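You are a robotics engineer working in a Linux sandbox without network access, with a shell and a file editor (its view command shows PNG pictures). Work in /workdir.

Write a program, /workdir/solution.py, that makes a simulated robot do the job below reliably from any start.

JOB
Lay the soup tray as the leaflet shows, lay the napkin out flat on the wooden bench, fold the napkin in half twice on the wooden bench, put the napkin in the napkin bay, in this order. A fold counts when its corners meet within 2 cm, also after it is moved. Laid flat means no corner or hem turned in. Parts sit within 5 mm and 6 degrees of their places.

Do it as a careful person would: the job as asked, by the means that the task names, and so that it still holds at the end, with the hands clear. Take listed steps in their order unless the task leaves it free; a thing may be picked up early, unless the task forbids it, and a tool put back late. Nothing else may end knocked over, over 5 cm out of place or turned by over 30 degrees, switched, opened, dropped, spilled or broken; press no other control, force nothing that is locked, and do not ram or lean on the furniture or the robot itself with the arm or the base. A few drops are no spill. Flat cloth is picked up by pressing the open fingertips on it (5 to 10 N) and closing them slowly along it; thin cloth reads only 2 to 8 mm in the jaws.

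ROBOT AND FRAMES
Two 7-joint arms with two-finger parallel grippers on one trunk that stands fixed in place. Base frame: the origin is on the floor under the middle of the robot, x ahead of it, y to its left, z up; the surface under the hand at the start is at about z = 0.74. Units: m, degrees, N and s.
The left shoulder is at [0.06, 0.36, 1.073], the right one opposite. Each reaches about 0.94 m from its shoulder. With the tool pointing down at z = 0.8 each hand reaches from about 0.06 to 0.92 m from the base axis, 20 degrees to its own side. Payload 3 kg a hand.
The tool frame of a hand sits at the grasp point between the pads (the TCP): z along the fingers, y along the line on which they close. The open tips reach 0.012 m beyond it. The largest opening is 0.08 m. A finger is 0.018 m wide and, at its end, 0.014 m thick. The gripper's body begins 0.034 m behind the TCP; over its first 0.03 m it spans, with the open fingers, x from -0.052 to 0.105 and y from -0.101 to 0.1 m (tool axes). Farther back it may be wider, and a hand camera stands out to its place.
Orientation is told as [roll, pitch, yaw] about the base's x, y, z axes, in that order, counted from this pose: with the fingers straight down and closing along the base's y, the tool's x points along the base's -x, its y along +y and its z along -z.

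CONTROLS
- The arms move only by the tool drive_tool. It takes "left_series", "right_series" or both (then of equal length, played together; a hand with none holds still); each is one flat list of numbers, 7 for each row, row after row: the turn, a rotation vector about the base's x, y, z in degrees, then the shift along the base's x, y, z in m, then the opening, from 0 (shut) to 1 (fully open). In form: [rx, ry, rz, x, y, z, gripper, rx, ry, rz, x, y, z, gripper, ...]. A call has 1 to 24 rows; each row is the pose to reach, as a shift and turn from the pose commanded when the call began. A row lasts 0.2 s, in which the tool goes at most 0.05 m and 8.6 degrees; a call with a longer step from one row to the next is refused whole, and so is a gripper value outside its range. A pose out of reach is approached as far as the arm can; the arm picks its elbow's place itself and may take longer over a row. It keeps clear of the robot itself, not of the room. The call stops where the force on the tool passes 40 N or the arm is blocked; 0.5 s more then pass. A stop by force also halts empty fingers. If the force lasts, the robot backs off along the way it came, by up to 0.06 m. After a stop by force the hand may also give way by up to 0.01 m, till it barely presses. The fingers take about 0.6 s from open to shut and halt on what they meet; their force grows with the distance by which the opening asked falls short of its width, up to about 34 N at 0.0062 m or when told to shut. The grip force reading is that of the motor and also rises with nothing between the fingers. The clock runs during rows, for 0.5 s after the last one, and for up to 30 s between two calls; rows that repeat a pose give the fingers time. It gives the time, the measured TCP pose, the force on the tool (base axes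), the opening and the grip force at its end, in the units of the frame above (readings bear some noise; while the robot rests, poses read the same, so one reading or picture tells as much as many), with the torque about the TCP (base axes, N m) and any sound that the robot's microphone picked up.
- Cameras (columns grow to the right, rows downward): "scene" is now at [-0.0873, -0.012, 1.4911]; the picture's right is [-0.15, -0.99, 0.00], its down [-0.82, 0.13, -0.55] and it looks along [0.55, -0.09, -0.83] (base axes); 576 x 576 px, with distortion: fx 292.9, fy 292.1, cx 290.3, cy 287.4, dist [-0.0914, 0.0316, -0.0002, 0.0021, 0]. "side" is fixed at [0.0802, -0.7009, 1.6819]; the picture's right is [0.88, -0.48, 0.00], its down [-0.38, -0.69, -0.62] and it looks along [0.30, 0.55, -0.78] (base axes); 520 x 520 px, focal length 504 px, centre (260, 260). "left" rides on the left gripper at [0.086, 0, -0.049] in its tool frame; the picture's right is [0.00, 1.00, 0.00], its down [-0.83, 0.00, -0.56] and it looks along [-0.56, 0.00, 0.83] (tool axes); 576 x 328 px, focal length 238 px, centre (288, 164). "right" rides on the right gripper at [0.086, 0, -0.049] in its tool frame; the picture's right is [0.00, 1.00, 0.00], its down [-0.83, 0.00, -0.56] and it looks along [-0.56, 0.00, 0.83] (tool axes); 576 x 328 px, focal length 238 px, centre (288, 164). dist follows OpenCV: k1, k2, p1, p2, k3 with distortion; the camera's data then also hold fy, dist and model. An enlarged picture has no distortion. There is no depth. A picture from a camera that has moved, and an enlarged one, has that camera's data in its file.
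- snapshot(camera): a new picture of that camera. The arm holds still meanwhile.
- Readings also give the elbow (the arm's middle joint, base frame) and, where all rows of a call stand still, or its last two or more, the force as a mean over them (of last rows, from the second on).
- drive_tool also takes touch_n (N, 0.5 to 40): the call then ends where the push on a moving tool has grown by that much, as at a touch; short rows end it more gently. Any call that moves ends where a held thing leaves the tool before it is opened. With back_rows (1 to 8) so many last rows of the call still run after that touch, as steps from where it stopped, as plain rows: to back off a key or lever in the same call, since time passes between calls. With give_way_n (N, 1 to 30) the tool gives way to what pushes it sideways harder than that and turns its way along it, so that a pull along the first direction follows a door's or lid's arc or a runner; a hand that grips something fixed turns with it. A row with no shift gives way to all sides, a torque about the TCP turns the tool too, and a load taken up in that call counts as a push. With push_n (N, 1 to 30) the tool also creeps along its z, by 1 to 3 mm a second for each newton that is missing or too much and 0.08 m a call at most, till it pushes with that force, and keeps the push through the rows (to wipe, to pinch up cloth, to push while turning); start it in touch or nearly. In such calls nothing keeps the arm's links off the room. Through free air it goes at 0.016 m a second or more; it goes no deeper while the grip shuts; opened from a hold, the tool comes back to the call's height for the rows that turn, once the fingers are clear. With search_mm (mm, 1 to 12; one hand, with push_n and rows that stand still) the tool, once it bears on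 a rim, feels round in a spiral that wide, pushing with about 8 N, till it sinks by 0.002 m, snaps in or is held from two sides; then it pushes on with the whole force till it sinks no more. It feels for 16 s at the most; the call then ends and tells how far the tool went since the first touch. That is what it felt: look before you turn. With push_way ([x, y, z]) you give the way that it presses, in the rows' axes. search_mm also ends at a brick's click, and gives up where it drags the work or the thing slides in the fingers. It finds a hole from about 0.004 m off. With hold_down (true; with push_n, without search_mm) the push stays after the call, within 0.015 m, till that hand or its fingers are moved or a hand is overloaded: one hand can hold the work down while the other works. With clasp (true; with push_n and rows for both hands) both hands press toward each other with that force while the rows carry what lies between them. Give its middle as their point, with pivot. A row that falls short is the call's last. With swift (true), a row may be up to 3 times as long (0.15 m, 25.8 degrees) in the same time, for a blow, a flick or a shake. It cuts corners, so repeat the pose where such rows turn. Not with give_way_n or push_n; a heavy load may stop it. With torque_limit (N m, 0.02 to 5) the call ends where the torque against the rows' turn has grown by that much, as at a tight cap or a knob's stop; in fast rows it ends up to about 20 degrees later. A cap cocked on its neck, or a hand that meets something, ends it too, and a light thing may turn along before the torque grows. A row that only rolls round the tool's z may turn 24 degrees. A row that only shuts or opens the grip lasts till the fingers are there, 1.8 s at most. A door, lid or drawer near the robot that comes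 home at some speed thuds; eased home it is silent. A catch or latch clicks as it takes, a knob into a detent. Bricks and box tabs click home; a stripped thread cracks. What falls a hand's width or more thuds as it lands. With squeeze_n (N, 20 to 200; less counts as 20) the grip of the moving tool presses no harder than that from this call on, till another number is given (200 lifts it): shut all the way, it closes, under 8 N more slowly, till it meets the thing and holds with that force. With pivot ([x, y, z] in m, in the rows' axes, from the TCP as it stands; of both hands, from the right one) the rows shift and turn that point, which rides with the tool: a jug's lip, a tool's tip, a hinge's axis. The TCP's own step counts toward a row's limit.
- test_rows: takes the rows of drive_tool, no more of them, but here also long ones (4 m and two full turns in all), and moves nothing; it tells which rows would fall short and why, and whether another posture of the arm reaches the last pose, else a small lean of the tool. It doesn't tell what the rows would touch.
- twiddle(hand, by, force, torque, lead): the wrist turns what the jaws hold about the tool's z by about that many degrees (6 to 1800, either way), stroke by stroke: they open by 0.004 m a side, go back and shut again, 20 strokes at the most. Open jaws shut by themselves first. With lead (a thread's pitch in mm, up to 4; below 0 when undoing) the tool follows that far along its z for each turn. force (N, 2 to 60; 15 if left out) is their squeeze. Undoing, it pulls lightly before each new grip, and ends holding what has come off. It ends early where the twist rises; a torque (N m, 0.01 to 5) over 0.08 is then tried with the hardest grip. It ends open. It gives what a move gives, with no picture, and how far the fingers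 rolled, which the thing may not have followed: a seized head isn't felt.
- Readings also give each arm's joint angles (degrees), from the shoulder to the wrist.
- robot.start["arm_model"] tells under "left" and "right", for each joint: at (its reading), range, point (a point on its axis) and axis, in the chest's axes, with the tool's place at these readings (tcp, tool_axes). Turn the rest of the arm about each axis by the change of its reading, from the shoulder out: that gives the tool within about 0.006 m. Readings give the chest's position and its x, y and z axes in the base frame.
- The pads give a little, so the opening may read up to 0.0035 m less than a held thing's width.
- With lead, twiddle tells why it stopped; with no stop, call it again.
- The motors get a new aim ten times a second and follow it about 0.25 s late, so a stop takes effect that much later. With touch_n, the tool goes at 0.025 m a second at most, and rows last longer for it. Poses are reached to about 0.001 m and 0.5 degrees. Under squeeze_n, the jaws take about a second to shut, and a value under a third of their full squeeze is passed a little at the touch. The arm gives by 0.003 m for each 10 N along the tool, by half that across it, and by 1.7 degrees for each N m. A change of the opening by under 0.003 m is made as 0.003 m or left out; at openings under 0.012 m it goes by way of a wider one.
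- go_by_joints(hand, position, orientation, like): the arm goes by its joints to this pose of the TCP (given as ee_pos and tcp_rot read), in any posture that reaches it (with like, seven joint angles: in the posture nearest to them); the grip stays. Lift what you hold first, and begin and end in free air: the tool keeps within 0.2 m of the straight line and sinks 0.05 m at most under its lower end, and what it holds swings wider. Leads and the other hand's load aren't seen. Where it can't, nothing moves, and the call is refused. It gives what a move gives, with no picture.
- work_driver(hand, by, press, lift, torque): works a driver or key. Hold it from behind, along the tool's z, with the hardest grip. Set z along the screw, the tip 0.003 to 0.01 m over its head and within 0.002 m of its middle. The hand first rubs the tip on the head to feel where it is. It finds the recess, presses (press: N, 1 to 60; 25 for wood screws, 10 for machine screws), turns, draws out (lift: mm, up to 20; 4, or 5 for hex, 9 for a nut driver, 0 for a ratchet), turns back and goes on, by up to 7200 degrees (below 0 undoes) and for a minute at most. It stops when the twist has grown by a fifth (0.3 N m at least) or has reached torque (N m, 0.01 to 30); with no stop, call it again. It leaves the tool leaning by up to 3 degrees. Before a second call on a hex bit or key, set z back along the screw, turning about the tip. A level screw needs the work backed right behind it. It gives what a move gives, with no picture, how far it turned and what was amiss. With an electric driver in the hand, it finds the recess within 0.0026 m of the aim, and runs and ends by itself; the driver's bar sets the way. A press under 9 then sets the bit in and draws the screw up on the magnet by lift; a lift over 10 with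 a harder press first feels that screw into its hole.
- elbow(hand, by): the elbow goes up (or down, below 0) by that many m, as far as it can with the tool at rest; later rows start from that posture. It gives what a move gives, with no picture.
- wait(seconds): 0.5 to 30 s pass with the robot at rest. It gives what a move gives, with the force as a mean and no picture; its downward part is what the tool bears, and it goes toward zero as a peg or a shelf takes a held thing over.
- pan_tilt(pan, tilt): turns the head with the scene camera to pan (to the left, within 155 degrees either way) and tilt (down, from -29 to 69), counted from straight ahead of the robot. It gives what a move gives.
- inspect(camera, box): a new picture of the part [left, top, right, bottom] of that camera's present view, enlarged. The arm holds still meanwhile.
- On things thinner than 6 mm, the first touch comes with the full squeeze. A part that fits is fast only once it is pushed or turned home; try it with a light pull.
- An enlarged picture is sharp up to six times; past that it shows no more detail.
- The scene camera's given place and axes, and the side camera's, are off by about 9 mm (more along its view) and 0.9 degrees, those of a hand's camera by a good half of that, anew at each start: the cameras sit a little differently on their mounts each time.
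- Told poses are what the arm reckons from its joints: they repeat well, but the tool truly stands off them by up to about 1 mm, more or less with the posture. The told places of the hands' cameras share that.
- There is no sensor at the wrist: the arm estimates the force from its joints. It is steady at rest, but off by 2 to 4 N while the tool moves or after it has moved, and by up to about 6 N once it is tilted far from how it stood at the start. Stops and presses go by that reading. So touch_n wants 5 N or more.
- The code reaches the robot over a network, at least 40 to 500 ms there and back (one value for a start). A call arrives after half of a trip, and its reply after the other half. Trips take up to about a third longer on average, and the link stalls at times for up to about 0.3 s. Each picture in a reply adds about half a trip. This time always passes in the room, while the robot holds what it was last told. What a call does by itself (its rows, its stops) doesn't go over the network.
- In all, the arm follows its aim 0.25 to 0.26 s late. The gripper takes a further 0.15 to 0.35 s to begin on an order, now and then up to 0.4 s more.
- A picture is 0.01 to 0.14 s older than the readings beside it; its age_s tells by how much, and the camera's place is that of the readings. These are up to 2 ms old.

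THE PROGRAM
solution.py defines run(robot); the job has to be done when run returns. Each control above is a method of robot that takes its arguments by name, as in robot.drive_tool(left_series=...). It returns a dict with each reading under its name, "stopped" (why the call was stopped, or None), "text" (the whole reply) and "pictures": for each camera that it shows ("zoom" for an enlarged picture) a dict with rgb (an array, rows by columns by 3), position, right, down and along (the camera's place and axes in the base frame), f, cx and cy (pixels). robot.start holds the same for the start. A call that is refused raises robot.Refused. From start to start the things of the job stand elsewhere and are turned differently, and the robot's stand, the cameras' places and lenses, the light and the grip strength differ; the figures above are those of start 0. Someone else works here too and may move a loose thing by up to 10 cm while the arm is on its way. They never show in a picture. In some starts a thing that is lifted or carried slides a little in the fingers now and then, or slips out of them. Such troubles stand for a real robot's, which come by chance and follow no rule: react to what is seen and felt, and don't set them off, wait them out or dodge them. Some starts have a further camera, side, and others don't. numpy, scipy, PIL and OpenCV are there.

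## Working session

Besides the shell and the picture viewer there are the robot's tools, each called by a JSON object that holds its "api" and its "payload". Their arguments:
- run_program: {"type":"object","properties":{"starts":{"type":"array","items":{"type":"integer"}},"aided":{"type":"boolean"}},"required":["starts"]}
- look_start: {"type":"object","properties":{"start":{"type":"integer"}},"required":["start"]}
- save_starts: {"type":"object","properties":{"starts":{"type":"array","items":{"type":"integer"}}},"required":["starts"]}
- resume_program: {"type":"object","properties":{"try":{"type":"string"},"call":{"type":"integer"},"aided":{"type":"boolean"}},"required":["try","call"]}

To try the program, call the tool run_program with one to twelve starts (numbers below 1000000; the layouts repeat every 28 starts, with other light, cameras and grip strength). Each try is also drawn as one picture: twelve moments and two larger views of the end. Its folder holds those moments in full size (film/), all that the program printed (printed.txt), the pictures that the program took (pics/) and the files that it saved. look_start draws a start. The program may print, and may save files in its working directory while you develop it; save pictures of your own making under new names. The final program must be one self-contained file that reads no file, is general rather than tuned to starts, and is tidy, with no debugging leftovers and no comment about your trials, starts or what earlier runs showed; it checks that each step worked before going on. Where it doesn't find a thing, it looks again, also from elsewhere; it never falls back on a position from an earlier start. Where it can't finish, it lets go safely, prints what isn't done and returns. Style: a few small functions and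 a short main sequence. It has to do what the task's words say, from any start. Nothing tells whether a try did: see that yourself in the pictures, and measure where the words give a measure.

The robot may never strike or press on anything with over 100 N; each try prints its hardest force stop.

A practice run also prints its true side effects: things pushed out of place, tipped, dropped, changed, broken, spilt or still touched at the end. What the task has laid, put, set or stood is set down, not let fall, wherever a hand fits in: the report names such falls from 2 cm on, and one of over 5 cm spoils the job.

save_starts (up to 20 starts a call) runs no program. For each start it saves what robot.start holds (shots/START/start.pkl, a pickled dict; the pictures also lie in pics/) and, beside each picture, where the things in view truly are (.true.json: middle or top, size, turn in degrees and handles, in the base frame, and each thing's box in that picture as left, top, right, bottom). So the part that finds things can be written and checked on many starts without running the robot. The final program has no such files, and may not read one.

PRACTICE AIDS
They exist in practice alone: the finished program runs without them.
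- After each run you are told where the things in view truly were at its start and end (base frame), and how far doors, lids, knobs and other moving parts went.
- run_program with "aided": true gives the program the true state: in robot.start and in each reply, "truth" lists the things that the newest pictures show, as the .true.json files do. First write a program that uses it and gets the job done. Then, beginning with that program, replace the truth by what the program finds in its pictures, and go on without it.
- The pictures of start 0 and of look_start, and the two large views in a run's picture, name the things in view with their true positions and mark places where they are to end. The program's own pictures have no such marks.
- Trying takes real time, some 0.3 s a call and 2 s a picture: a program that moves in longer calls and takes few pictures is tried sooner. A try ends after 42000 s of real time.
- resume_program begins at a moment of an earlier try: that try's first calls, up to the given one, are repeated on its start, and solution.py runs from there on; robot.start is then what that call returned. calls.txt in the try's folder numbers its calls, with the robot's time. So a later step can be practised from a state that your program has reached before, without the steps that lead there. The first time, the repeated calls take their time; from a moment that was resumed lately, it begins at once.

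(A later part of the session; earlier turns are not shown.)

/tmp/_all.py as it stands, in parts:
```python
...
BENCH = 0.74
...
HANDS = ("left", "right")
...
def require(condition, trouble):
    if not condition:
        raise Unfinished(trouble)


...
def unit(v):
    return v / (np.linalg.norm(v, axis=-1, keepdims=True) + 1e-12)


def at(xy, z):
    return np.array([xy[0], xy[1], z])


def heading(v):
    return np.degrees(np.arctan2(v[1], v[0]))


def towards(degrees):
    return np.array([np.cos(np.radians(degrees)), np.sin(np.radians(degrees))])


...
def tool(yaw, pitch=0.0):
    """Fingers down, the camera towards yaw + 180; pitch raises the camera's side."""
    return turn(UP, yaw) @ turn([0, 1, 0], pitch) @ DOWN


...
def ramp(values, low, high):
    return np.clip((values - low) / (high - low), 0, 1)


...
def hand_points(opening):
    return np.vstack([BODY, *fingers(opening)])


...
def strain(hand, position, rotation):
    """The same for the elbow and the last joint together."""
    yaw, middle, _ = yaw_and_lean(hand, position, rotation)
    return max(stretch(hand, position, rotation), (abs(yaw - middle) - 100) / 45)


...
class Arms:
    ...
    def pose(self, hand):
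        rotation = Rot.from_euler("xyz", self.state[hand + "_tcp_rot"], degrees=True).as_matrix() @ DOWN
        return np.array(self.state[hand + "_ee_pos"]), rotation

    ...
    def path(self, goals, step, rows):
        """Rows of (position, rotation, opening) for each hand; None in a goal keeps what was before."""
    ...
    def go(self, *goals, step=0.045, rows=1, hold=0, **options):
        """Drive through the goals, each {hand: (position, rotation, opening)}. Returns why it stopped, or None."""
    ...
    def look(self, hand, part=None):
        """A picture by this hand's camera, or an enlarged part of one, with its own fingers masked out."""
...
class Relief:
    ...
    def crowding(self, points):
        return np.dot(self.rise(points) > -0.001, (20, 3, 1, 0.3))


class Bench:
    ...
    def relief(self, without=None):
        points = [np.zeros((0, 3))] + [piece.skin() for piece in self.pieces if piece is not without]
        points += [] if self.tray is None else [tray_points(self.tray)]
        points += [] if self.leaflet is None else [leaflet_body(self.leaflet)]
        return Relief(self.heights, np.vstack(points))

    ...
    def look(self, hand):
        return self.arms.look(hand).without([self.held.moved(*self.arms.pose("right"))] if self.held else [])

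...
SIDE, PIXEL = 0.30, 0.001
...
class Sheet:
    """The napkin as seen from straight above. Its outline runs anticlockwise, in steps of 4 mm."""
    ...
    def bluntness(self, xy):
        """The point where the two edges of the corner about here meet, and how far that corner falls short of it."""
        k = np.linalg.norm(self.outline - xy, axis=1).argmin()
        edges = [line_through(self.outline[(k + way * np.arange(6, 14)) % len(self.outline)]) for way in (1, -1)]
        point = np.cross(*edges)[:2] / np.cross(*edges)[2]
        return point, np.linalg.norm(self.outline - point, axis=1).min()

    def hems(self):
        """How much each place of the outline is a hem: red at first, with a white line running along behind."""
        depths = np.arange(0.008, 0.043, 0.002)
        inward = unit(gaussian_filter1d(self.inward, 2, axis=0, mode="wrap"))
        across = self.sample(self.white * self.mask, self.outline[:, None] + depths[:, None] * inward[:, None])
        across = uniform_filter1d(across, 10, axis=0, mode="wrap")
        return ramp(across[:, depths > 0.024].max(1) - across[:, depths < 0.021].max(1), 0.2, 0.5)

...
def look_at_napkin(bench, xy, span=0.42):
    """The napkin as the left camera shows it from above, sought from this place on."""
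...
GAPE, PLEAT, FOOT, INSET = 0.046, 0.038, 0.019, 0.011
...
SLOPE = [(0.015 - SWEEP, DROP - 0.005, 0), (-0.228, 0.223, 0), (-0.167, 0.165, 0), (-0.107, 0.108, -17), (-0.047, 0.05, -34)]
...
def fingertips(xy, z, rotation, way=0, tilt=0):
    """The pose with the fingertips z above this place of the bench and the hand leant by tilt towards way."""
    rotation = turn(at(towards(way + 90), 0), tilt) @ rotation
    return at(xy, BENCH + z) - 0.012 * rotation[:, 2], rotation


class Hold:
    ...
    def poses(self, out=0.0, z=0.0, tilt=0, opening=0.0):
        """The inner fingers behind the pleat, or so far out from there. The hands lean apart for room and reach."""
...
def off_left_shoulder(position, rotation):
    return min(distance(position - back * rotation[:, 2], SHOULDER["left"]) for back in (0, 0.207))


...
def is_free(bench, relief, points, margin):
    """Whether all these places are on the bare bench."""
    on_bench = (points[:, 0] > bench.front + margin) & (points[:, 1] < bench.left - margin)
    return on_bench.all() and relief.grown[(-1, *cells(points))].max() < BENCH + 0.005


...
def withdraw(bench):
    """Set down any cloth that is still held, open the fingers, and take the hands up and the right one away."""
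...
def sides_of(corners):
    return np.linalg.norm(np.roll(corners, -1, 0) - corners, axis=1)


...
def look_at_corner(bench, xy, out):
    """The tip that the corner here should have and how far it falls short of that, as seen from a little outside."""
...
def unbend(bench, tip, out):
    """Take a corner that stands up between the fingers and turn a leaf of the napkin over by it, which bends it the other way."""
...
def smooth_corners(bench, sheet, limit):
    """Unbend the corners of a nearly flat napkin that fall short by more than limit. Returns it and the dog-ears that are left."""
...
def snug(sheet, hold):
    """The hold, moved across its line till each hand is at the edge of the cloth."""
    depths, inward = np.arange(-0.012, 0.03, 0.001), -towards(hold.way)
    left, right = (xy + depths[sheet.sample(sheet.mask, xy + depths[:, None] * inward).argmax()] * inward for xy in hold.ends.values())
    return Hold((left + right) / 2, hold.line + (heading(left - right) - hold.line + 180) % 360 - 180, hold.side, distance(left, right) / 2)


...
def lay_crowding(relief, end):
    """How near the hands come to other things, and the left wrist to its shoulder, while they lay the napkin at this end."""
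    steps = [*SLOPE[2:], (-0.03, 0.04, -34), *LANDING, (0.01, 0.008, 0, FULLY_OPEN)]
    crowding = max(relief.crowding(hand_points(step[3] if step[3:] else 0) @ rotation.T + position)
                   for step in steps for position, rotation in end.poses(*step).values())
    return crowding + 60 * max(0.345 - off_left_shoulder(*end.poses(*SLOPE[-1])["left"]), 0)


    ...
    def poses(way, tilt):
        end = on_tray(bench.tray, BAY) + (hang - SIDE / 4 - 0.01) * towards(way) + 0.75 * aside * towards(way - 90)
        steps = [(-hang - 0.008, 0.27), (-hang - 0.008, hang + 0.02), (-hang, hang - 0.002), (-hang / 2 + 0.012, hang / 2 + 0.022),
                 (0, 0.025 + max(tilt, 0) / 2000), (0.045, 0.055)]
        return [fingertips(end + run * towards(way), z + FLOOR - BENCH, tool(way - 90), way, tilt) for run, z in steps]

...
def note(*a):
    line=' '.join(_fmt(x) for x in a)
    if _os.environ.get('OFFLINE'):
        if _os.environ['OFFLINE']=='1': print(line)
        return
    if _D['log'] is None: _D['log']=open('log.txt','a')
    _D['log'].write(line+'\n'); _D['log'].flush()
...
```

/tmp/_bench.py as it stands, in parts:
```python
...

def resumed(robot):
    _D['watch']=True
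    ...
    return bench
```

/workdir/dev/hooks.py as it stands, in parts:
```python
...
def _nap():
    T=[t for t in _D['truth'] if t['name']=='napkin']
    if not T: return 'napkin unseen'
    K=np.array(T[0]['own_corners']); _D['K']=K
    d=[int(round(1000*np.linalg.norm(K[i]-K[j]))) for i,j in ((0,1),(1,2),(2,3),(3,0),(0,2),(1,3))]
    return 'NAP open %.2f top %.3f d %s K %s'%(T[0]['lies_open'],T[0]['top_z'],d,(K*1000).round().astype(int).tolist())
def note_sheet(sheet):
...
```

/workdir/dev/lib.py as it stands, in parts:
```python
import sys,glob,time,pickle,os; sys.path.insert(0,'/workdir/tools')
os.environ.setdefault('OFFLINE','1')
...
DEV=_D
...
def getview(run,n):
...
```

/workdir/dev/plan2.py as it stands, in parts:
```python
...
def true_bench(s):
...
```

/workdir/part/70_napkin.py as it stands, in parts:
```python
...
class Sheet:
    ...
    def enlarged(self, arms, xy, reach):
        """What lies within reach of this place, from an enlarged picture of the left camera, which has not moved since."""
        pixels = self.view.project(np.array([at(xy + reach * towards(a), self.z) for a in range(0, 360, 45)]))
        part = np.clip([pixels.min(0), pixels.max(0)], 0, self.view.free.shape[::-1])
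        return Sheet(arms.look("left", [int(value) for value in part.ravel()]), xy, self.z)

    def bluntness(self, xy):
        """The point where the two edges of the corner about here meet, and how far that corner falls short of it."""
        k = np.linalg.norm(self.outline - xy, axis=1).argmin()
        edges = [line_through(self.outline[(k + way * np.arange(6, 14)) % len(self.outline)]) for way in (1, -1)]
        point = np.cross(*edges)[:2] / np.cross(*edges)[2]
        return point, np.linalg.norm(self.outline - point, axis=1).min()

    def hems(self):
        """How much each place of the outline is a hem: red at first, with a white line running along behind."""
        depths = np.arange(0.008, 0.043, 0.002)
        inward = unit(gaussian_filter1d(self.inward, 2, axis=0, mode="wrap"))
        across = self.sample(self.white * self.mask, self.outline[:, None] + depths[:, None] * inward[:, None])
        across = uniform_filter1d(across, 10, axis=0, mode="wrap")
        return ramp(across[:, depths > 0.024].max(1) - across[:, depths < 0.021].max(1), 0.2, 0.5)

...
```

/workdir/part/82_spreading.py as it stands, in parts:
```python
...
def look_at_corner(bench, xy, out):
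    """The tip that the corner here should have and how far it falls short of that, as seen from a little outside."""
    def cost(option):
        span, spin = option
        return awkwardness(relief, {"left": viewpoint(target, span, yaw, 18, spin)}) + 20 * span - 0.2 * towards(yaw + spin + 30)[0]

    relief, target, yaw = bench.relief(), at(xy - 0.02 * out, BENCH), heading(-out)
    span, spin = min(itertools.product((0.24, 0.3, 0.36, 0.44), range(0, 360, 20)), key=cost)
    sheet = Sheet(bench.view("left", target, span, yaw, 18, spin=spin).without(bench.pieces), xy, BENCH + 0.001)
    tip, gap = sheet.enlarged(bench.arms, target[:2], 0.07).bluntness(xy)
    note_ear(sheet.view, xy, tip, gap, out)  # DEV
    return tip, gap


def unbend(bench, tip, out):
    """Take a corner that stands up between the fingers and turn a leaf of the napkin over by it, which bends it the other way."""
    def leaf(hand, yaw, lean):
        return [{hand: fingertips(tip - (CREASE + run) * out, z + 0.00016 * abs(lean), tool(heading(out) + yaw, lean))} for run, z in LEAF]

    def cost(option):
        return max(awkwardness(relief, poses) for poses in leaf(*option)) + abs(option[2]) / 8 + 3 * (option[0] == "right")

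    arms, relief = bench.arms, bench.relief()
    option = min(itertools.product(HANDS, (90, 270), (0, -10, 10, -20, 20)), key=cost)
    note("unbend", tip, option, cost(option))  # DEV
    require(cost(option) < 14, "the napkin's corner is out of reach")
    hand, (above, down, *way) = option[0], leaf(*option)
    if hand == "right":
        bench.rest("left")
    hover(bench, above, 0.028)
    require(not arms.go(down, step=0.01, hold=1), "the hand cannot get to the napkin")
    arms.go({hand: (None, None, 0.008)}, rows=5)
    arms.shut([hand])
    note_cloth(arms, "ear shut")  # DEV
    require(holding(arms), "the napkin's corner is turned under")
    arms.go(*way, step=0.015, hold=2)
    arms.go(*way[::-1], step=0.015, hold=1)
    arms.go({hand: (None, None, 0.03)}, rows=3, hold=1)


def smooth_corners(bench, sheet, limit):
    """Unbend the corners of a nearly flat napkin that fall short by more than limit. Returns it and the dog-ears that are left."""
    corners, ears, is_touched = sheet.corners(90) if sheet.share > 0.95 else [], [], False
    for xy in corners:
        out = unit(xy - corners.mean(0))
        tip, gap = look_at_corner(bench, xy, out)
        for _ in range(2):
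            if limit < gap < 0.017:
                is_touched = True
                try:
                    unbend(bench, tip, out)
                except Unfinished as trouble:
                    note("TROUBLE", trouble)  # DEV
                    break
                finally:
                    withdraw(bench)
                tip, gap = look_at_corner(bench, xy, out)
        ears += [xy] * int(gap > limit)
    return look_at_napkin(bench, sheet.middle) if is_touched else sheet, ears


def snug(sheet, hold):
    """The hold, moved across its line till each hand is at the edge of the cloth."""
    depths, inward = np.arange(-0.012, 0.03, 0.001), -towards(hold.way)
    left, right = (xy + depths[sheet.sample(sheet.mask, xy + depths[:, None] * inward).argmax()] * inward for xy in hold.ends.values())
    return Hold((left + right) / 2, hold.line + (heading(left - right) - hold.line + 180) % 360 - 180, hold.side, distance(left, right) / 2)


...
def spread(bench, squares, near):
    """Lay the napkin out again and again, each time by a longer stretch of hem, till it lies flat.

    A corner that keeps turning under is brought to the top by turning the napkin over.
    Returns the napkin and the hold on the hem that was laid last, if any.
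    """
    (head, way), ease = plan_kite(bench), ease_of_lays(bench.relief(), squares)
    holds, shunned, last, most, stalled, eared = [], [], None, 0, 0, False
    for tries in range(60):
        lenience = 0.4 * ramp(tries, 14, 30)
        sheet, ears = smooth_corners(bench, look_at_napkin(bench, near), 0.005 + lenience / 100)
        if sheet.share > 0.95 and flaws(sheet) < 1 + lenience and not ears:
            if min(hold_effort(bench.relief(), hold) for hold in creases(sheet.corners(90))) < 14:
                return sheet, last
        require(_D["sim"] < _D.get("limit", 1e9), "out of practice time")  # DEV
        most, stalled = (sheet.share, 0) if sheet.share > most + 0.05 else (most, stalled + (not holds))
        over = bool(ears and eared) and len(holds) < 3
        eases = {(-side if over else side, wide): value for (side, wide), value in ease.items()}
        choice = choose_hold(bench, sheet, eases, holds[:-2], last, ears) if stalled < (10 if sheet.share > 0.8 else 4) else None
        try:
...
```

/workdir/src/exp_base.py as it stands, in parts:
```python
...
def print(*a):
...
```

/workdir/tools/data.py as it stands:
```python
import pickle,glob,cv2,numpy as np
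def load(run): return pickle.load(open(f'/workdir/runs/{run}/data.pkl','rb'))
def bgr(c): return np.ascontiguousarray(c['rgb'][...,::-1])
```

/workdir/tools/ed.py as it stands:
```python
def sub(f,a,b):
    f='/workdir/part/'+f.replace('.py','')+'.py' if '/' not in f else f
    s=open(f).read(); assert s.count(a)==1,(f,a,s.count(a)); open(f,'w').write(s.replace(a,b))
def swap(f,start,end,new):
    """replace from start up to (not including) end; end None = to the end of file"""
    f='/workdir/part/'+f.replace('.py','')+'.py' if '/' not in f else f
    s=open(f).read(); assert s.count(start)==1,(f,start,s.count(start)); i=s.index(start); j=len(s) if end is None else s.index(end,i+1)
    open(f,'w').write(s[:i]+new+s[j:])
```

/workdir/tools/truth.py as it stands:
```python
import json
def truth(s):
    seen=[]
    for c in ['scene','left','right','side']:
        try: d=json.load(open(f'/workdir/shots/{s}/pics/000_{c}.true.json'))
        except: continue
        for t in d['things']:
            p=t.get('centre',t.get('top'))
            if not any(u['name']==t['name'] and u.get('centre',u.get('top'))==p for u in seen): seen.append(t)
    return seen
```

View /workdir/view/a.png

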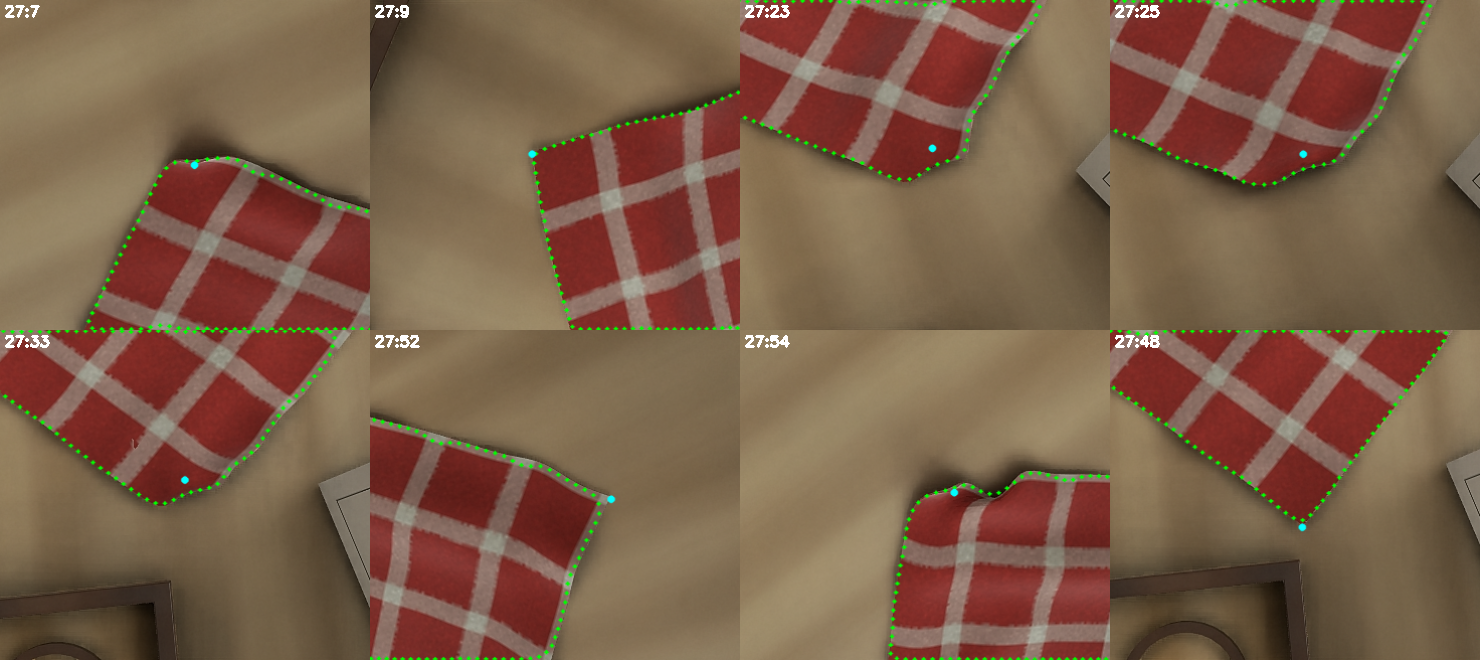

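```bash
cd /workdir; grep '^  go' runs/099_start27/log.txt | sed -E 's/^  go t=([0-9.]+) r=[0-9]+ //' | cut -c1-30 | sed -E 's/[0-9.-]+//g' | sort | uniq -c | sort -rn | head; grep -n 'force' runs/099_start27/log.txt | cut -c1-420
cat > dev/t54.py <<'E'
"""bluntness measures on EAR zooms"""
exec(open('/workdir/dev/lib.py').read())
import re
for r in sys.argv[1:]:
  for d in sorted(glob.glob('/workdir/runs/%s_start*'%r)):
    for l in open(d+'/log.txt'):
        m=re.match(r'EAR v(\d+) gap (\S+) out\S+ K(\d)',l)
        if not m: continue
        view=getview(d.split('/')[-1],int(m[1])); T=[x for x in DEV['truth'] if x['name']=='napkin']
        if not T: continue
        K=np.array(T[0]['own_corners']); j=int(m[3]); out=unit(K[j,:2]-K[j-2,:2]); s=Sheet(view,K[j],BENCH+.001)
        P=s.corner+PIXEL*np.argwhere(s.mask); P=P[np.linalg.norm(P-K[j,:2],axis=1)<.06]; h=P@out; row=[]
        A=towards(heading(out)+np.array([-45,45])).T
        for D in (.01,.016,.022):
            tip=(P[h>h.max()-D]@A.T).max(0)@A; row.append(1000*(tip@out-h.max()))
        row+=[1000*((h>h.max()-D).sum()*1e-6-D*D)/(2*D) for D in (.008,.012,.018)]
        print(d[-2:],l.split(' vs')[0][4:].ljust(50),np.round(row,1))
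E
python dev/t54.py 099
```

```text
     97   (l [  ] [
     40  {'push_n': } (l [ 
     11   (r [  ] [
      7   (l [  ] [ 
      5  {'swift': True} (l [ 
      3 stopped in row  (left hand): 
      3  {'touch_n': } (l [ 
      1 stopped in row  (right hand):
      1   (r [  ] [ 
47:  go t=500.7 r=93 stopped in row 5 (left hand): the force on the tool changed by as much as was asked; the commanded pose now lies on the row's line, as far along as the tool got {'touch_n': 5} (l [0.6725 0.3379 1.028] [0.1 -0.2 -130.2] err 4.6 [-3.9 -2 0.8] 0.0021 29.3) (r [0.4876 0.1181 1.029] [-0.1 0.2 50.3] err 2.8 [1.3 2.5 -1.4] 0.0021 36.2)
93:  go t=568.0 r=232 stopped in row 6 (left hand): the force on the tool changed by as much as was asked; the commanded pose now lies on the row's line, as far along as the tool got {'touch_n': 5} (l [0.6764 0.3828 1.027] [-0.3 -0.5 -140.2] err 6 [-3.5 -3.2 0.6] 0.0018 35.5) (r [0.458 0.2 1.028] [-0.1 0 40.3] err 4.3 [2.2 2.3 -1.1] 0.0021 36)
297:  go t=873.6 r=735 stopped in row 8 (right hand): the force on the tool changed by as much as was asked; the commanded pose now lies on the row's line, as far along as the tool got {'touch_n': 5} (l [0.6686 0.3328 1.028] [0 -0.3 -130] err 10.9 [-2.9 -2.6 0] 0.0021 36.1) (r [0.4932 0.1233 1.028] [-0.1 0.1 49.8] err 10.2 [1.7 3.2 -0.3] 0.0018 36)
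298:  go t=875.4 r=740 stopped in row 6 (left hand): the force on the tool changed by as much as was asked; the commanded pose now lies on the row's line, as far along as the tool got {'touch_n': 5} (l [0.669 0.3339 1.028] [0 -0.3 -130] err 5.9 [-2.2 -2.3 0.2] 0.0021 36.3) (r [0.4916 0.122 1.028] [-0.1 -0.2 49.8] err 4.3 [1.8 2.5 -0.6] 0.0018 35.7)
27 v3 gap 2.4 out13 K1 z1 in-1 across-3 short-1       [2.2 2.3 2.6 1.8 2.  2.1]
27 v5 gap 2.8 out13 K0 z1 in-3 across1 short2         [3.3 3.3 3.4 3.4 3.3 3.4]
27 v7 gap 8.6 out14 K3 z14 in7 across2 short7         [9.5 9.5 9.9 6.6 7.6 7.7]
27 v9 gap 4.3 out14 K2 z3 in2 across-1 short3         [2.1 2.6 3.3 1.8 2.  2.2]
27 v17 gap 3.4 out14 K0 z1 in-2 across2 short11       [3.4 3.6 3.6 3.5 3.5 3.5]
27 v19 gap 1.6 out13 K1 z1 in-2 across3 short-2       [1.1 1.2 1.5 0.9 1.  0.9]
27 v21 gap 1.9 out14 K2 z1 in-1 across-1 short6       [1.5 2.  2.3 1.4 1.4 1.4]
27 v23 gap 9.1 out13 K3 z1 in16 across-4 short19      [11.6 11.6 12.2 10.3 10.1  9.5]
27 v25 gap 12.7 out13 K3 z1 in19 across-4 short21     [19.8 20.7 22.2 16.1 17.4 18.7]
27 v27 gap 13.8 out13 K3 z1 in20 across-4 short19     [18.6 19.8 20.2 15.1 16.5 17.7]
27 v33 gap 8.8 out0 K3 z1 in17 across-6 short15       [11.4 13.3 14.8  7.6  8.8 10.2]
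27 v35 gap 2.0 out14 K0 z1 in-3 across3 short10       [3.7 3.7 3.7 3.9 3.9 3.6]
27 v37 gap 3.2 out13 K1 z1 in-0 across4 short-0       [1.9 2.2 2.4 1.1 1.2 1.2]
27 v39 gap 1.1 out15 K2 z1 in-1 across1 short5        [1.  1.  1.  1.1 1.1 0.9]
27 v48 gap 0.9 out-0 K2 z4 in-3 across1 short5        [1.7 2.1 2.1 1.9 2.  2. ]
27 v50 gap 1.7 out14 K1 z1 in-3 across-3 short3       [1.4 1.6 1.9 1.5 1.5 1.6]
27 v52 gap 4.5 out13 K0 z1 in-1 across4 short12       [4.4 5.1 5.2 2.8 3.2 3.3]
27 v54 gap 0.3 out15 K3 z14 in-3 across24 short13     [ 8.9  9.4 14.7  7.1  7.5  7.4]
```

```bash
cd /workdir; cat > /tmp/ed4.py <<'E'
import sys; sys.path.insert(0,'/workdir/tools')
from ed import sub,swap
swap('70_napkin','    def bluntness(','    def hems(','''    def bluntness(self, xy, out):
        """The tip that the corner about here, which points along out, would have if it were sharp, and how far it falls short of that."""
        points = self.corner + PIXEL * np.argwhere(self.mask)
        points = points[np.linalg.norm(points - xy, axis=1) < 0.06]
        require(len(points), "the napkin's corner is not to be seen")
        axes, reach = towards(heading(out) + np.array([-45, 45])).T, (points @ out).max()
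        tip = (points[points @ out > reach - 0.01] @ axes.T).max(0) @ axes
        return tip, tip @ out - reach

''')
sub('70_napkin','''        return Sheet(arms.look("left", [int''','''        require(np.ptp(part, axis=0).min() > 20, "the napkin's corner is not to be seen")
        return Sheet(arms.look("left", [int''')
sub('82_spreading','.bluntness(xy)','.bluntness(xy, out)')
swap('82_spreading','def smooth_corners(','def snug(','''def mend_corner(bench, xy, out, limit):
    """Unbend this corner if it falls short by more than limit. Returns whether it is seen to lie flat."""
    try:
        for tries_left in (2, 1, 0):
            tip, gap = look_at_corner(bench, xy, out)
            if gap < limit or gap > 0.017 or not tries_left:
                return gap < limit
            unbend(bench, tip, out)
    except Unfinished as trouble:
        note("TROUBLE", trouble)  # DEV
        withdraw(bench)
        return False


def dog_ears(bench, sheet, limit):
    """The corners of the nearly flat napkin that cannot be brought to lie flat."""
    corners = sheet.corners(90)
    return [xy for xy in corners if not mend_corner(bench, xy, unit(xy - corners.mean(0)), limit)]


''')
sub('82_spreading','''    arms.go({hand: (None, None, 0.03)}, rows=3, hold=1)
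''','''    arms.go({hand: (None, None, 0.03)}, rows=3, hold=1)
    withdraw(bench)
''')
sub('82_spreading','''        lenience = 0.4 * ramp(tries, 14, 30)
        sheet, ears = smooth_corners(bench, look_at_napkin(bench, near), 0.005 + lenience / 100)
''','''        sheet, ears, lenience = look_at_napkin(bench, near), [], 0.4 * ramp(tries, 14, 30)
        if sheet.share > 0.95:
            ears, sheet = dog_ears(bench, sheet, 0.0055 + lenience / 100), look_at_napkin(bench, sheet.middle)
''')
E
python /tmp/ed4.py; n=$(grep -n 'blocked' runs/095_start27/log.txt | head -1 | cut -d: -f1); sed -n "$((n-12)),\$p" runs/095_start27/log.txt | sed -E 's/the commanded pose now lies.*tool got//; s/NAP open/o/; s/ d \[[^]]*\]//' | cut -c1-290 | head -50
```

```text
  go t=714.2 r=1323   (l [0.5972 0.3452 0.7561] [0.2 -8.9 -132.2] err 0.9 [-2 -0.3 7.6] 0.0076 27.7) (r [0.4991 0.2409 0.7554] [0.1 -9.4 47.6] err 1.3 [-0.9 1.1 8.7] 0.0018 26.1)
  pinched (0.0076 0.0018) o 0.37 top 0.772 K [[596, 338, 741], [520, 281, 741], [571, 64, 743], [453, 215, 750]]
  go t=719.0 r=1341   (l [0.5627 0.2076 1.029] [-0.2 -22.1 -169.7] err 3.9 [-0.6 -1 1.8] 0.0032 35.6) (r [0.4149 0.1788 1.027] [0 -22 9.8] err 6.2 [-0.7 -0.3 -0.5] 0.0018 26.1)
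  hang (0.0032 0.0018) o 0.14 top 1.043 K [[553, 205, 1010], [499, 272, 911], [422, 179, 769], [360, 181, 973]]
  go t=721.7 r=1349 stopped in row 10 (left hand): the force on the tool changed by as much as was asked;  {'touch_n': 5} (l [0.5726 0.2089 1.029] [-0.1 -17 -170.3] err 19.9 [-3.1 -0.9 0.9] 0.0032 36.1) (r [0.4056 0.178 1.029] [-0.1 -16.3 10.1] err 18.5 [1.9 0.9 -0.4] 0.0018 26.6)
taut 0.08028 0.01103 True
  unshaken (0.0032 0.0018) o 0.14 top 1.033 K [[564, 207, 1009], [485, 247, 907], [415, 181, 777], [354, 187, 975]]
  go t=726.2 r=1364  {'swift': True} (l [0.574 0.2094 1.034] [0.3 -21.1 -169.8] err 1.3 [-2.5 -1.5 0.3] 0.0032 35.3) (r [0.4055 0.1787 1.033] [0 -21.4 9.9] err 1.1 [1.7 -0.1 -0.8] 0.0018 26.5)
  shaken (0.0032 0.0018) o 0.18 top 1.038 K [[564, 207, 1015], [510, 246, 904], [426, 126, 783], [352, 189, 970]]
  go t=728.8 r=1373   (l [0.6064 0.0289 1.033] [0.1 -21.7 -170] err 0.6 [-2.4 -1.1 1] 0.0032 36) (r [0.4368 -0.0008 1.032] [0.2 -22 9.9] err 0.9 [1.3 1.2 -1.7] 0.0018 26.2)
  settled (0.0032 0.0018) o 0.12 top 1.037 K [[597, 27, 1014], [528, 46, 900], [450, 13, 776], [383, 5, 968]]
  go t=732.2 r=1387   (l [0.5612 0.2751 0.7996] [-34.6 -5.3 -166.6] err 2.3 [-7.1 -1.1 0.9] 0.0032 36) (r [0.3951 0.2453 0.8024] [33.7 -5.2 6.8] err 2.5 [5.8 1.8 -0.6] 0.0018 27.1)
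  go t=734.4 r=1395 stopped in row 8 (right hand): the arm was blocked; the commanded pose is now the measured one  (l [0.5525 0.3245 0.7615] [-21.6 -5.8 -167.8] err 4.6 [-5.1 -1.5 2.6] 0.0032 36) (r [0.3877 0.2934 0.7622] [21.8 -5.7 7.7] err 7 [4 0.9 -1] 0.0018 26.3)
  go t=736.0 r=1401  {'push_n': 7} (l [0.5534 0.3259 0.7597] [-21.6 -5.6 -167.7] err 2.5 [-5.3 -1.1 6.6] 0.0032 36.1) (r [0.3879 0.2965 0.7591] [21.8 -5.8 7.8] err 4.4 [6.7 2 8.6] 0.0018 25.9)
  go t=737.2 r=1405  {'push_n': 9} (l [0.5532 0.3271 0.7589] [-21.6 -5.6 -167.6] err 1.5 [-5.9 -3.3 6.2] 0.0032 35.8) (r [0.3881 0.2978 0.7591] [21.9 -5.9 7.8] err 1.3 [6.4 0.8 12] 0.0018 26.1)
  go t=740.2 r=1412  {'push_n': 9} (l [0.5587 0.3082 0.7639] [-21.3 -5.4 -168.1] err 12 [0.4 2.2 10.3] 0.0347 0) (r [0.3895 0.2813 0.7652] [21.8 -6 7.9] err 12.4 [-0.9 4.4 14.7] 0.0343 0.1)
  go t=741.3 r=1415 stopped in row 3 (right hand): the arm was blocked; the commanded pose is now the measured one {'push_n': 16} (l [0.5594 0.3101 0.7615] [-15.8 -5.5 -168.6] err 1.3 [0 -1.2 2.1] 0.0354 0.2) (r [0.3893 0.2816 0.7634] [16.3 -5.7 8.2] err 0.7 [-1.2 -0.5 -0.1] 0.0354 0)
  go t=743.3 r=1419 stopped in row 7 (right hand): the arm was blocked; the commanded pose is now the measured one {'push_n': 16} (l [0.559 0.3243 0.7647] [-14.8 -5 -168.6] err 6.2 [0.9 1.3 3.3] 0.0649 0) (r [0.3862 0.2953 0.7668] [15.2 -5.7 8.9] err 5.8 [-1.2 0.8 1.4] 0.0658 0.1)
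  opened (0.0649 0.0658) o 0.49 top 0.774 K [[543, 313, 743], [473, 225, 741], [443, 52, 742], [341, 231, 741]]
  OFF (((-69 -28 3)) ())
  go t=744.6 r=1423 stopped in row 2 (left hand): the arm was blocked (arm near the other arm); the commanded pose is now the measured one  (l [0.5573 0.3208 0.7658] [-14.7 -5.1 -168.7] err 163.5 [-11.4 0.3 23.3] 0.0768 0.1) (r [0.3842 0.2958 0.7679] [15.2 -5.6 9] err 101.5 [-4.2 0.8 3.8] 
  go t=745.5 r=1424   (r [0.3856 0.2951 0.7685] [15.2 -5.6 8.9] err 542.3 [-1.1 -0.4 2.5] 0.0775 0)
  go t=746.3 r=1426   (r [0.3857 0.2951 0.7685] [15.2 -5.6 8.9] err 191.5 [-1.3 -0.3 2.4] 0.0775 0)
repose refused right [0.38 -0.18 1.03]
  go t=747.4 r=1428   (r [0.3858 0.295 0.7685] [15.2 -5.6 8.8] err 542.3 [-1.4 -0.2 2.6] 0.0775 0)
  go t=748.2 r=1430   (r [0.3858 0.295 0.7685] [15.2 -5.6 8.8] err 191.5 [-1.4 -0.2 2.6] 0.0775 0.1)
repose refused right [0.38 -0.18 1.03]
  go t=749.2 r=1432   (r [0.3858 0.295 0.7685] [15.2 -5.6 8.8] err 542.3 [-1.4 -0.2 2.6] 0.0775 0.1)
  go t=750.0 r=1433   (r [0.3858 0.295 0.7685] [15.2 -5.6 8.8] err 191.5 [-1.4 -0.1 2.6] 0.0775 0.1)
repose refused right [0.38 -0.18 1.03]
UNFINISHED the right arm cannot get to [ 0.38 -0.18  1.03]
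```

```bash
cd /workdir; python - <<'E'
import re,glob,numpy as np
rows=[]
for d in sorted(sum((glob.glob('runs/%s_start*'%r) for r in ('086','089','092','095')),[])):
    try: L=open(d+'/log.txt').read().splitlines()
    except: continue
    cur=None
    for l in L:
        m=re.match(r'ends \(\(\(\[(\S+) (\S+)\] (\S+) (\S+) (\S+)\) (\S+)\)',l)
        if m: cur=[d[5:]]+[float(x) for x in m.groups()]+[0,0]; rows.append(cur); ph=0
        elif cur is not None:
            if l.startswith('  pinched'): ph=1
            if l.startswith('  settled'): ph=2; cur[-2]=1
            if ph==2 and 'blocked' in l: cur[-1]+=1
            if l.startswith(' sheet'): cur=None
R=[r for r in rows if r[-2]]
print(len(R),'lays;',sum(r[-1]>0 for r in R),'blocked')
def fy(r): return r[2]-.057*np.sin(np.radians(r[3]+90*r[4]))
for r in R:
    if r[-1]: print(r[0],'mid',r[1],r[2],'line',r[3],'side',r[4],'half',r[5],'cost',r[6],'y %.3f ex %.3f'%(fy(r),fy(r)-.26-.0042*r[3]),r[-1])
import collections
c=collections.Counter((r[3],r[5]<.12,round(fy(r)-.26-.0042*r[3],2)) for r in R if not r[-1] and fy(r)-.26-.0042*r[3]>-.04)
print(sorted(c.items()))
E
grep -n '74[0-9]\.[0-9]' runs/095_start27/calls.txt | cut -c1-80 | head -5
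```

```text
375:375 740.2 s drive_tool
376:376 741.3 s drive_tool
377:377 743.3 s drive_tool
378:378 743.4 s snapshot
379:379 744.6 s drive_toolTraceback (most recent call last):
  File "<stdin>", line 9, in <module>
ValueError: could not convert string to float: '0.1748)'
```

```bash
cd /workdir; cat > dev/t55.py <<'E'
"""lays that were blocked"""
import re,glob,sys,numpy as np,collections
rows=[]
for d in sorted(sum((glob.glob('runs/%s_start*'%r) for r in sys.argv[1:]),[])):
    try: L=open(d+'/log.txt').read().splitlines()
    except: continue
    cur=None
    for l in L:
        m=re.match(r'ends \(\(\(\[(\S+) (\S+)\] (\S+) (\S+) ([^ )]+)\) ([^ )]+)\)',l)
        if m: cur=[d[5:]]+[float(x) for x in m.groups()]+[0,0]; rows.append(cur); ph=0
        elif cur is not None:
            if l.startswith('  pinched'): ph=1
            if l.startswith('  settled'): ph=2; cur[-2]=1
            if ph==2 and 'blocked' in l: cur[-1]+=1
            if l.startswith(' sheet'): cur=None
R=[r for r in rows if r[-2]]
print(len(R),'lays;',sum(r[-1]>0 for r in R),'blocked')
def fy(r): return r[2]-.057*np.sin(np.radians(r[3]+90*r[4]))
for r in R:
    if r[-1]: print(r[0],'mid',r[1],r[2],'line',r[3],'side',r[4],'half',r[5],'cost',r[6],'y %.3f ex %.3f'%(fy(r),fy(r)-.26-.0042*r[3]),r[-1])
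c=collections.Counter((int(r[3]),'n' if r[5]<.12 else 'w',float(round(fy(r)-.26-.0042*r[3],2))) for r in R if not r[-1] and fy(r)-.26-.0042*r[3]>-.04)
print(sorted(c.items()))
print(sorted(collections.Counter((int(r[3]),'n' if r[5]<.12 else 'w') for r in R if r[3]<40).items()))
E
python dev/t55.py 089 092 095
```

```text
260 lays; 5 blocked
092_start45 mid 0.6225 0.3336 line 90.0 side -1.0 half 0.1105 cost 4.847 y 0.334 ex -0.304 1
095_start24 mid 0.5198 0.3926 line 20.0 side 1.0 half 0.08218 cost 8.996 y 0.339 ex -0.005 2
095_start27 mid 0.459 0.3688 line 10.0 side 1.0 half 0.08028 cost 6.431 y 0.313 ex 0.011 4
095_start32 mid 0.4701 0.4199 line 50.0 side 1.0 half 0.05848 cost 10.68 y 0.383 ex -0.087 1
095_start50 mid 0.5094 0.3652 line 40.0 side 1.0 half 0.06832 cost 6.989 y 0.322 ex -0.106 1
[((10, 'n', 0.02), 5), ((20, 'w', 0.0), 2), ((40, 'w', -0.02), 1), ((40, 'w', -0.01), 2)]
[((10, 'n'), 6), ((20, 'n'), 1), ((20, 'w'), 2)]
```

```bash
cd /workdir; cat > /tmp/ed5.py <<'E'
import sys; sys.path.insert(0,'/workdir/tools')
from ed import sub,swap
swap('82_spreading','def lay_crowding(','    steps = [','''def lay_crowding(relief, end):
    """How near the hands come to other things, the left wrist to its shoulder and the arms to each other, in a lay at this end."""
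''')
sub('82_spreading','''    return crowding + 60 * max(0.345 - off_left_shoulder(*end.poses(*SLOPE[-1])["left"]), 0)
''','''    crowding += 4 * ramp(end.half, 0.12, 0.08) * ramp(end.line, 50, 20)
    return crowding + 60 * max(0.345 - off_left_shoulder(*end.poses(*SLOPE[-1])["left"]), 0)
''')
swap('80_holding','    low = {hand: arms.pose(hand) for hand in HANDS','    if arms.pose("right")[0][1] >','''    for _ in range(4):
        low = {hand: arms.pose(hand) for hand in HANDS if arms.pose(hand)[0][2] < BENCH + 0.12}
        lift = [{hand: (at(position, BENCH + heights[hand]) - 0.02 * rotation[:, 2],) for hand, (position, rotation) in low.items()}
                for heights in ({"left": 0.08, "right": 0.08}, {"left": 0.17, "right": 0.11})]
        if not low or not arms.go(*lift, rows=2) or arms.pose("right")[0][1] < 0.15:
            break
        part_arms(arms)
''')
sub('80_holding','def withdraw(','''def part_arms(arms):
    """Give room to arms that are in each other's way."""
    for hand, shift in (("left", (0, 0.05, 0.03)), ("right", (0, -0.04, 0.005))):
        stopped = arms.go({hand: (arms.pose(hand)[0] + shift,)}, step=0.02)
        note("PART", hand, stopped)  # DEV


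def withdraw(''')
E
python /tmp/ed5.py; cat > dev/exp/e100.py <<'E'
def run(robot):
    bench=resumed(robot); arms=bench.arms
    try: withdraw(bench)
    except Unfinished as t: print(t)
    print(arms.pose('left')[0],arms.pose('right')[0])
E
bash dev/res.sh 095_start27 dev/exp/e100.py
```

```text
2257 lines
names ok
```

{"api": "resume_program", "payload": {"try": "095_start27", "call": 378, "aided": true}}

```text
start 27: the program ran to its end; ended at 755 s after 5 calls; force stops 0; side effects: none; picture: runs/100_start27/film.png
truly, at the start (base frame, m): soup tray middle [0.412, -0.153, 0.751], turned -89.0 degrees; straw bowl stand middle [0.328, -0.429, 0.762], turned -90.0 degrees; clay soup bowl middle [0.332, -0.557, 0.781], turned -90.0 degrees; soup bowl lid middle [0.443, -0.513, 0.771], turned -90.0 degrees; sauce dish middle [0.663, -0.478, 0.757], turned 93.0 degrees; sauce dish middle [0.552, -0.634, 0.762], turned -176.0 degrees; sauce dish middle [0.44, -0.633, 0.762], turned -14.0 degrees; cork coaster middle [0.434, -0.409, 0.757], turned -90.0 degrees; red clay tumbler middle [0.537, -0.405, 0.786], turned 1.0 degrees; salt shaker middle [0.599, -0.535, 0.779], turned -14.0 degrees; napkin middle [0.837, 0.349, 0.757], its own corners [[0.818, 0.308, 0.741], [0.762, 0.353, 0.741], [0.766, 0.47, 0.764], [0.936, 0.292, 0.741]], 32% lying open; wooden bench top [0.63, -0.15, 0.74], turned -90.0 degrees; napkin bay top [0.364, -0.091, 0.746], turned -89.0 degrees; tray leaflet middle [0.776, -0.127, 0.873], turned -74.0 degrees; table ware board middle [0.44, -0.495, 0.745], turned -90.0 degrees
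truly, at the end (base frame, m): soup tray middle [0.412, -0.153, 0.751], turned -89.0 degrees; straw bowl stand middle [0.328, -0.429, 0.762], turned -90.0 degrees; clay soup bowl middle [0.332, -0.557, 0.781], turned -90.0 degrees; soup bowl lid middle [0.443, -0.513, 0.771], turned -90.0 degrees; sauce dish middle [0.663, -0.478, 0.757], turned 93.0 degrees; sauce dish middle [0.552, -0.634, 0.762], turned -176.0 degrees; sauce dish middle [0.44, -0.633, 0.762], turned -14.0 degrees; cork coaster middle [0.434, -0.409, 0.757], turned -90.0 degrees; red clay tumbler middle [0.537, -0.405, 0.786], turned 1.0 degrees; salt shaker middle [0.599, -0.535, 0.779], turned -14.0 degrees; napkin middle [0.566, 0.249, 0.754], its own corners [[0.54, 0.343, 0.741], [0.629, 0.207, 0.742], [0.539, 0.23, 0.741], [0.56, 0.193, 0.749]], 30% lying open; wooden bench top [0.63, -0.15, 0.74], turned -90.0 degrees; napkin bay top [0.364, -0.091, 0.746], turned -89.0 degrees; table ware board middle [0.44, -0.495, 0.745], turned -90.0 degrees; tray leaflet middle [0.776, -0.127, 0.873], turned -74.0 degrees
[0.5799 0.3763 0.9291] [ 0.379  -0.1802  1.0291]
```

```bash
cd /workdir; grep -c PART runs/100_start27/log.txt; cat > /tmp/p6.py <<'E'
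exec(open('/workdir/dev/lib.py').read())
import collections
lefts=collections.defaultdict(set)
for f in glob.glob('/workdir/runs/0[6-9]*_start*/bench.pkl'):
    lefts[round(float(pickle.load(open(f,'rb'))['left']),2)].add(int(f.split('start')[1].split('/')[0])%28)
print(sorted(lefts.items()))
for left in (.49,.53,.57,.61,.65,.69):
    def st(x):
        along=np.array([0,1.]); xy=np.array([x,left+.0025])
        return max(strain('left',*fingertips(xy+(out-o/4)*along,z+.433*o,tool(0),90,60)) for out,z,o in ((.08,.07,.07),(.06,-.034,.07),(0,-.034,.07),(0,0,.008)))
    print(left,'xlow %.3f'%(.06+np.sqrt(.475**2-(left-.045-.36)**2)),' '.join('%.2f:%.1f'%(x,st(x)) for x in np.arange(.36,.72,.03)))
E
python /tmp/p6.py; grep -h 'edge\|TROUBLE\|^fold 1' runs/095_start39/log.txt runs/092_start39/log.txt | cut -c1-200 | tail -12
```

```text
2
[(0.49, {24, 1, 19, 7}), (0.54, {3, 8, 9, 14, 23, 25, 27}), (0.59, {0, 2, 4, 5, 6, 10, 12, 13, 15, 17, 18, 20, 21, 22, 26}), (0.64, {16}), (0.69, {11})]
0.49 xlow 0.527 0.36:0.0 0.39:0.0 0.42:0.0 0.45:0.0 0.48:0.0 0.51:0.0 0.54:0.0 0.57:0.0 0.60:0.0 0.63:0.0 0.66:0.2 0.69:0.6
0.53 xlow 0.518 0.36:0.0 0.39:0.0 0.42:0.0 0.45:0.0 0.48:0.0 0.51:0.0 0.54:0.0 0.57:0.0 0.60:0.0 0.63:0.2 0.66:0.5 0.69:0.9
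0.57 xlow 0.505 0.36:0.0 0.39:0.0 0.42:0.0 0.45:0.0 0.48:0.0 0.51:0.0 0.54:0.0 0.57:0.0 0.60:0.2 0.63:0.6 0.66:0.9 0.69:1.3
0.61 xlow 0.488 0.36:0.0 0.39:0.0 0.42:0.0 0.45:0.0 0.48:0.0 0.51:0.0 0.54:0.0 0.57:0.3 0.60:0.6 0.63:1.0 0.66:1.3 0.69:1.6
0.65 xlow 0.467 0.36:0.0 0.39:0.0 0.42:0.0 0.45:0.0 0.48:0.0 0.51:0.2 0.54:0.5 0.57:0.7 0.60:1.0 0.63:1.4 0.66:1.7 0.69:2.0
0.69 xlow 0.440 0.36:0.0 0.39:0.0 0.42:0.0 0.45:0.1 0.48:0.4 0.51:0.6 0.54:0.9 0.57:1.2 0.60:1.5 0.63:1.8 0.66:2.1 0.69:2.4
edges 0.23 0.6906
fold 1 ([0.5764 0.4582] 69.86 -1 0.1387) 1.438 ([0.53 0.4606] 70 1 0.1387) 22.25 last ([0.4065 0.5219] 70 1 0.142)
edge -0.1078 20 [0.6981 0.557 0.5616 0.6086 0.4561 0.319 0.5935 0.2694]
edge 0.02287 0.7179 [0.6756 0.7115 0.5296 0.7155 0.5258 0.4074 0.6718 0.4055]
TROUBLE the hand cannot get to the bench's edge
edges 0.23 0.6905
TROUBLE the fingers missed the napkin
TROUBLE the fingers missed the napkin
TROUBLE there is no room on the bench for the napkin
TROUBLE there is no room on the bench for the napkin
TROUBLE there is no room on the bench for the napkin
```

```bash
cd /workdir; cat > /tmp/ed6.py <<'E'
import sys; sys.path.insert(0,'/workdir/tools')
from ed import sub,swap
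sub('85_folding','''    lengths = sides_of(corners)[[3, 1], None]
''','''    lengths = sides_of(corners)[[3, 1], None]
    nearest, farthest = np.interp(bench.left, (0.54, 0.69), (0.53, 0.44)), np.interp(bench.left, (0.59, 0.69), (0.6, 0.48))
''')
sub('85_folding','and abs(spin) < 7:','and abs(spin) < 7 and front[0] < farthest + 0.02:')
sub('85_folding','np.clip(start[0], 0.53, 0.6)','np.clip(start[0], nearest, farthest)')
E
python /tmp/ed6.py; cat dev/plan2.py | head -30; cat > /tmp/p7.py <<'E'
import sys; sys.argv=sys.argv[:1]
exec(open('/workdir/dev/plan2.py').read())
os.environ['OFFLINE']='0'
for s in range(28):
    b=true_bench(s); relief=b.relief(); row=[]
    lo,hi=np.interp(b.left,(0.54,0.69),(0.53,0.44)),np.interp(b.left,(0.59,0.69),(0.6,0.48))
    for x in (lo,hi):
        start=np.array([x,b.left]); back=np.array([0,-1.]); way=-90; end=2*(.1515-.025)-.01
        arc=[fingertips(start+run*back,z,tool(way+90),way,t) for run,z,t in ((0.01,0.02,-56),(0.04,0.05,-25),(0.09,0.07,10),(0.14,0.07,35),(0.2,0.055,40),(end,0.035,40))]
        free=is_free(b,relief,np.array([[x+dx,b.left-.285] for dx in (-.08,0,.08)]),0)
        row.append('%.2f c%.0f s%.1f %s'%(x,max(relief.crowding(hand_points(GAPE)@r.T+p) for p,r in arc),max(strain('left',*p) for p in arc),free))
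    print(s,'%.2f'%b.left,b.tray.round(2),row)
E
python /tmp/p7.py
```

```text
exec(open('/workdir/dev/lib.py').read())
def true_bench(s):
    T={t['name']:t for t in truth(s)}
    b=Bench(None); tr,lf,be=T['soup tray'],T['tray leaflet'],T['wooden bench']
    b.tray=np.r_[tr['centre'][:2],tr['yaw']]; b.leaflet=np.r_[lf['centre'][:2]-.0965*towards(lf['yaw']+90),lf['yaw']+90]
    b.front=be['top'][0]-.40; b.left=be['top'][1]+.69
    for step in LAYING: b.pieces.append(place_of(b,step))
    return b
if __name__=='__main__':
  for s in map(int,sys.argv[1:]):
    os.environ['OFFLINE']='0'
    b=true_bench(s); t=time.time(); sq=survey(b); print('== %d front %.2f left %.2f tray'%(s,b.front,b.left),b.tray.round(2),len(sq),'%.1fs'%(time.time()-t))
    os.environ['OFFLINE']='1'
    os.environ['OFFLINE']='0'; out=[]
    _n=note
    def note(*a): out.append(a)
    for side in (-1,1):
        for half,c in ((.06,[]),(.08,[0]),(.08,[180]),(.14,[0,180])): plan_lay(b.relief(),sq,Hold((0,0),90,side,half),c)[1]
    print('   ',*['%s,%s,L%s/%.1f'%(*[v[:4] for v in a[1][0][0][2:].replace(']','').split()[:3]],a[1][0][1]) for a in out]); out=[]
    plan_kite(b); print('    kite',_fmt(out[0][1:]),'t %.1f'%(time.time()-t)); note=_n
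0 0.59 [  0.44  -0.11 179.  ] ['0.50 c24 s0.0 True', '0.60 c24 s0.0 True']
1 0.49 [   0.44   -0.15 -178.  ] ['0.53 c24 s0.0 True', '0.60 c24 s0.0 True']
2 0.59 [  0.45  -0.13 -90.  ] ['0.50 c24 s0.0 True', '0.60 c24 s0.0 True']
3 0.54 [  0.49  -0.07 -87.  ] ['0.53 c24 s0.0 True', '0.60 c24 s0.0 True']
4 0.59 [  0.41  -0.07 -90.  ] ['0.50 c24 s0.0 True', '0.60 c24 s0.0 True']
5 0.59 [  0.42  -0.1  -95.  ] ['0.50 c24 s0.0 True', '0.60 c24 s0.0 True']
6 0.59 [  0.45  -0.08 -97.  ] ['0.50 c24 s0.0 True', '0.60 c24 s0.0 True']
7 0.49 [  0.43  -0.23 174.  ] ['0.53 c24 s0.0 True', '0.60 c24 s0.0 True']
8 0.54 [   0.48   -0.12 -167.  ] ['0.53 c24 s0.0 True', '0.60 c24 s0.0 True']
9 0.54 [  0.44  -0.14 -97.  ] ['0.53 c24 s0.0 True', '0.60 c24 s0.0 True']
10 0.59 [  0.43  -0.05 -79.  ] ['0.50 c24 s0.0 True', '0.60 c24 s0.0 True']
11 0.69 [  0.44   0.07 -75.  ] ['0.44 c24 s0.0 True', '0.48 c24 s0.0 True']
12 0.59 [ 0.43 -0.07  5.  ] ['0.50 c24 s0.0 True', '0.60 c24 s0.0 True']
13 0.59 [ 0.46 -0.02 87.  ] ['0.50 c24 s0.0 True', '0.60 c24 s0.0 True']
14 0.54 [  0.49  -0.16 -99.  ] ['0.53 c24 s0.0 True', '0.60 c24 s0.0 True']
15 0.59 [  0.43  -0.02 180.  ] ['0.50 c24 s0.0 True', '0.60 c24 s0.0 True']
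16 0.64 [  0.48  -0.08 -89.  ] ['0.47 c24 s0.0 True', '0.54 c24 s0.0 True']
17 0.59 [  0.42  -0.02 -96.  ] ['0.50 c24 s0.0 True', '0.60 c24 s0.0 True']
18 0.59 [   0.43   -0.03 -179.  ] ['0.50 c24 s0.0 True', '0.60 c24 s0.0 True']
19 0.49 [  0.49  -0.17 -96.  ] ['0.53 c24 s0.0 True', '0.60 c24 s0.0 True']
20 0.59 [  0.4  -0.1 -90. ] ['0.50 c24 s0.0 True', '0.60 c24 s0.0 True']
21 0.59 [  0.45  -0.05 100.  ] ['0.50 c24 s0.0 True', '0.60 c24 s0.0 True']
22 0.59 [  0.48  -0.1  107.  ] ['0.50 c24 s0.0 True', '0.60 c24 s0.0 True']
23 0.54 [  0.48  -0.16 105.  ] ['0.53 c24 s0.0 True', '0.60 c24 s0.0 True']
24 0.49 [  0.44  -0.14 -82.  ] ['0.53 c24 s0.0 True', '0.60 c24 s0.0 True']
25 0.54 [ 0.5  -0.09 95.  ] ['0.53 c24 s0.0 True', '0.60 c24 s0.0 True']
26 0.59 [  0.42  -0.04 -83.  ] ['0.50 c24 s0.0 True', '0.60 c24 s0.0 True']
27 0.54 [  0.41  -0.15 -89.  ] ['0.53 c24 s0.0 True', '0.60 c24 s0.0 True']
```

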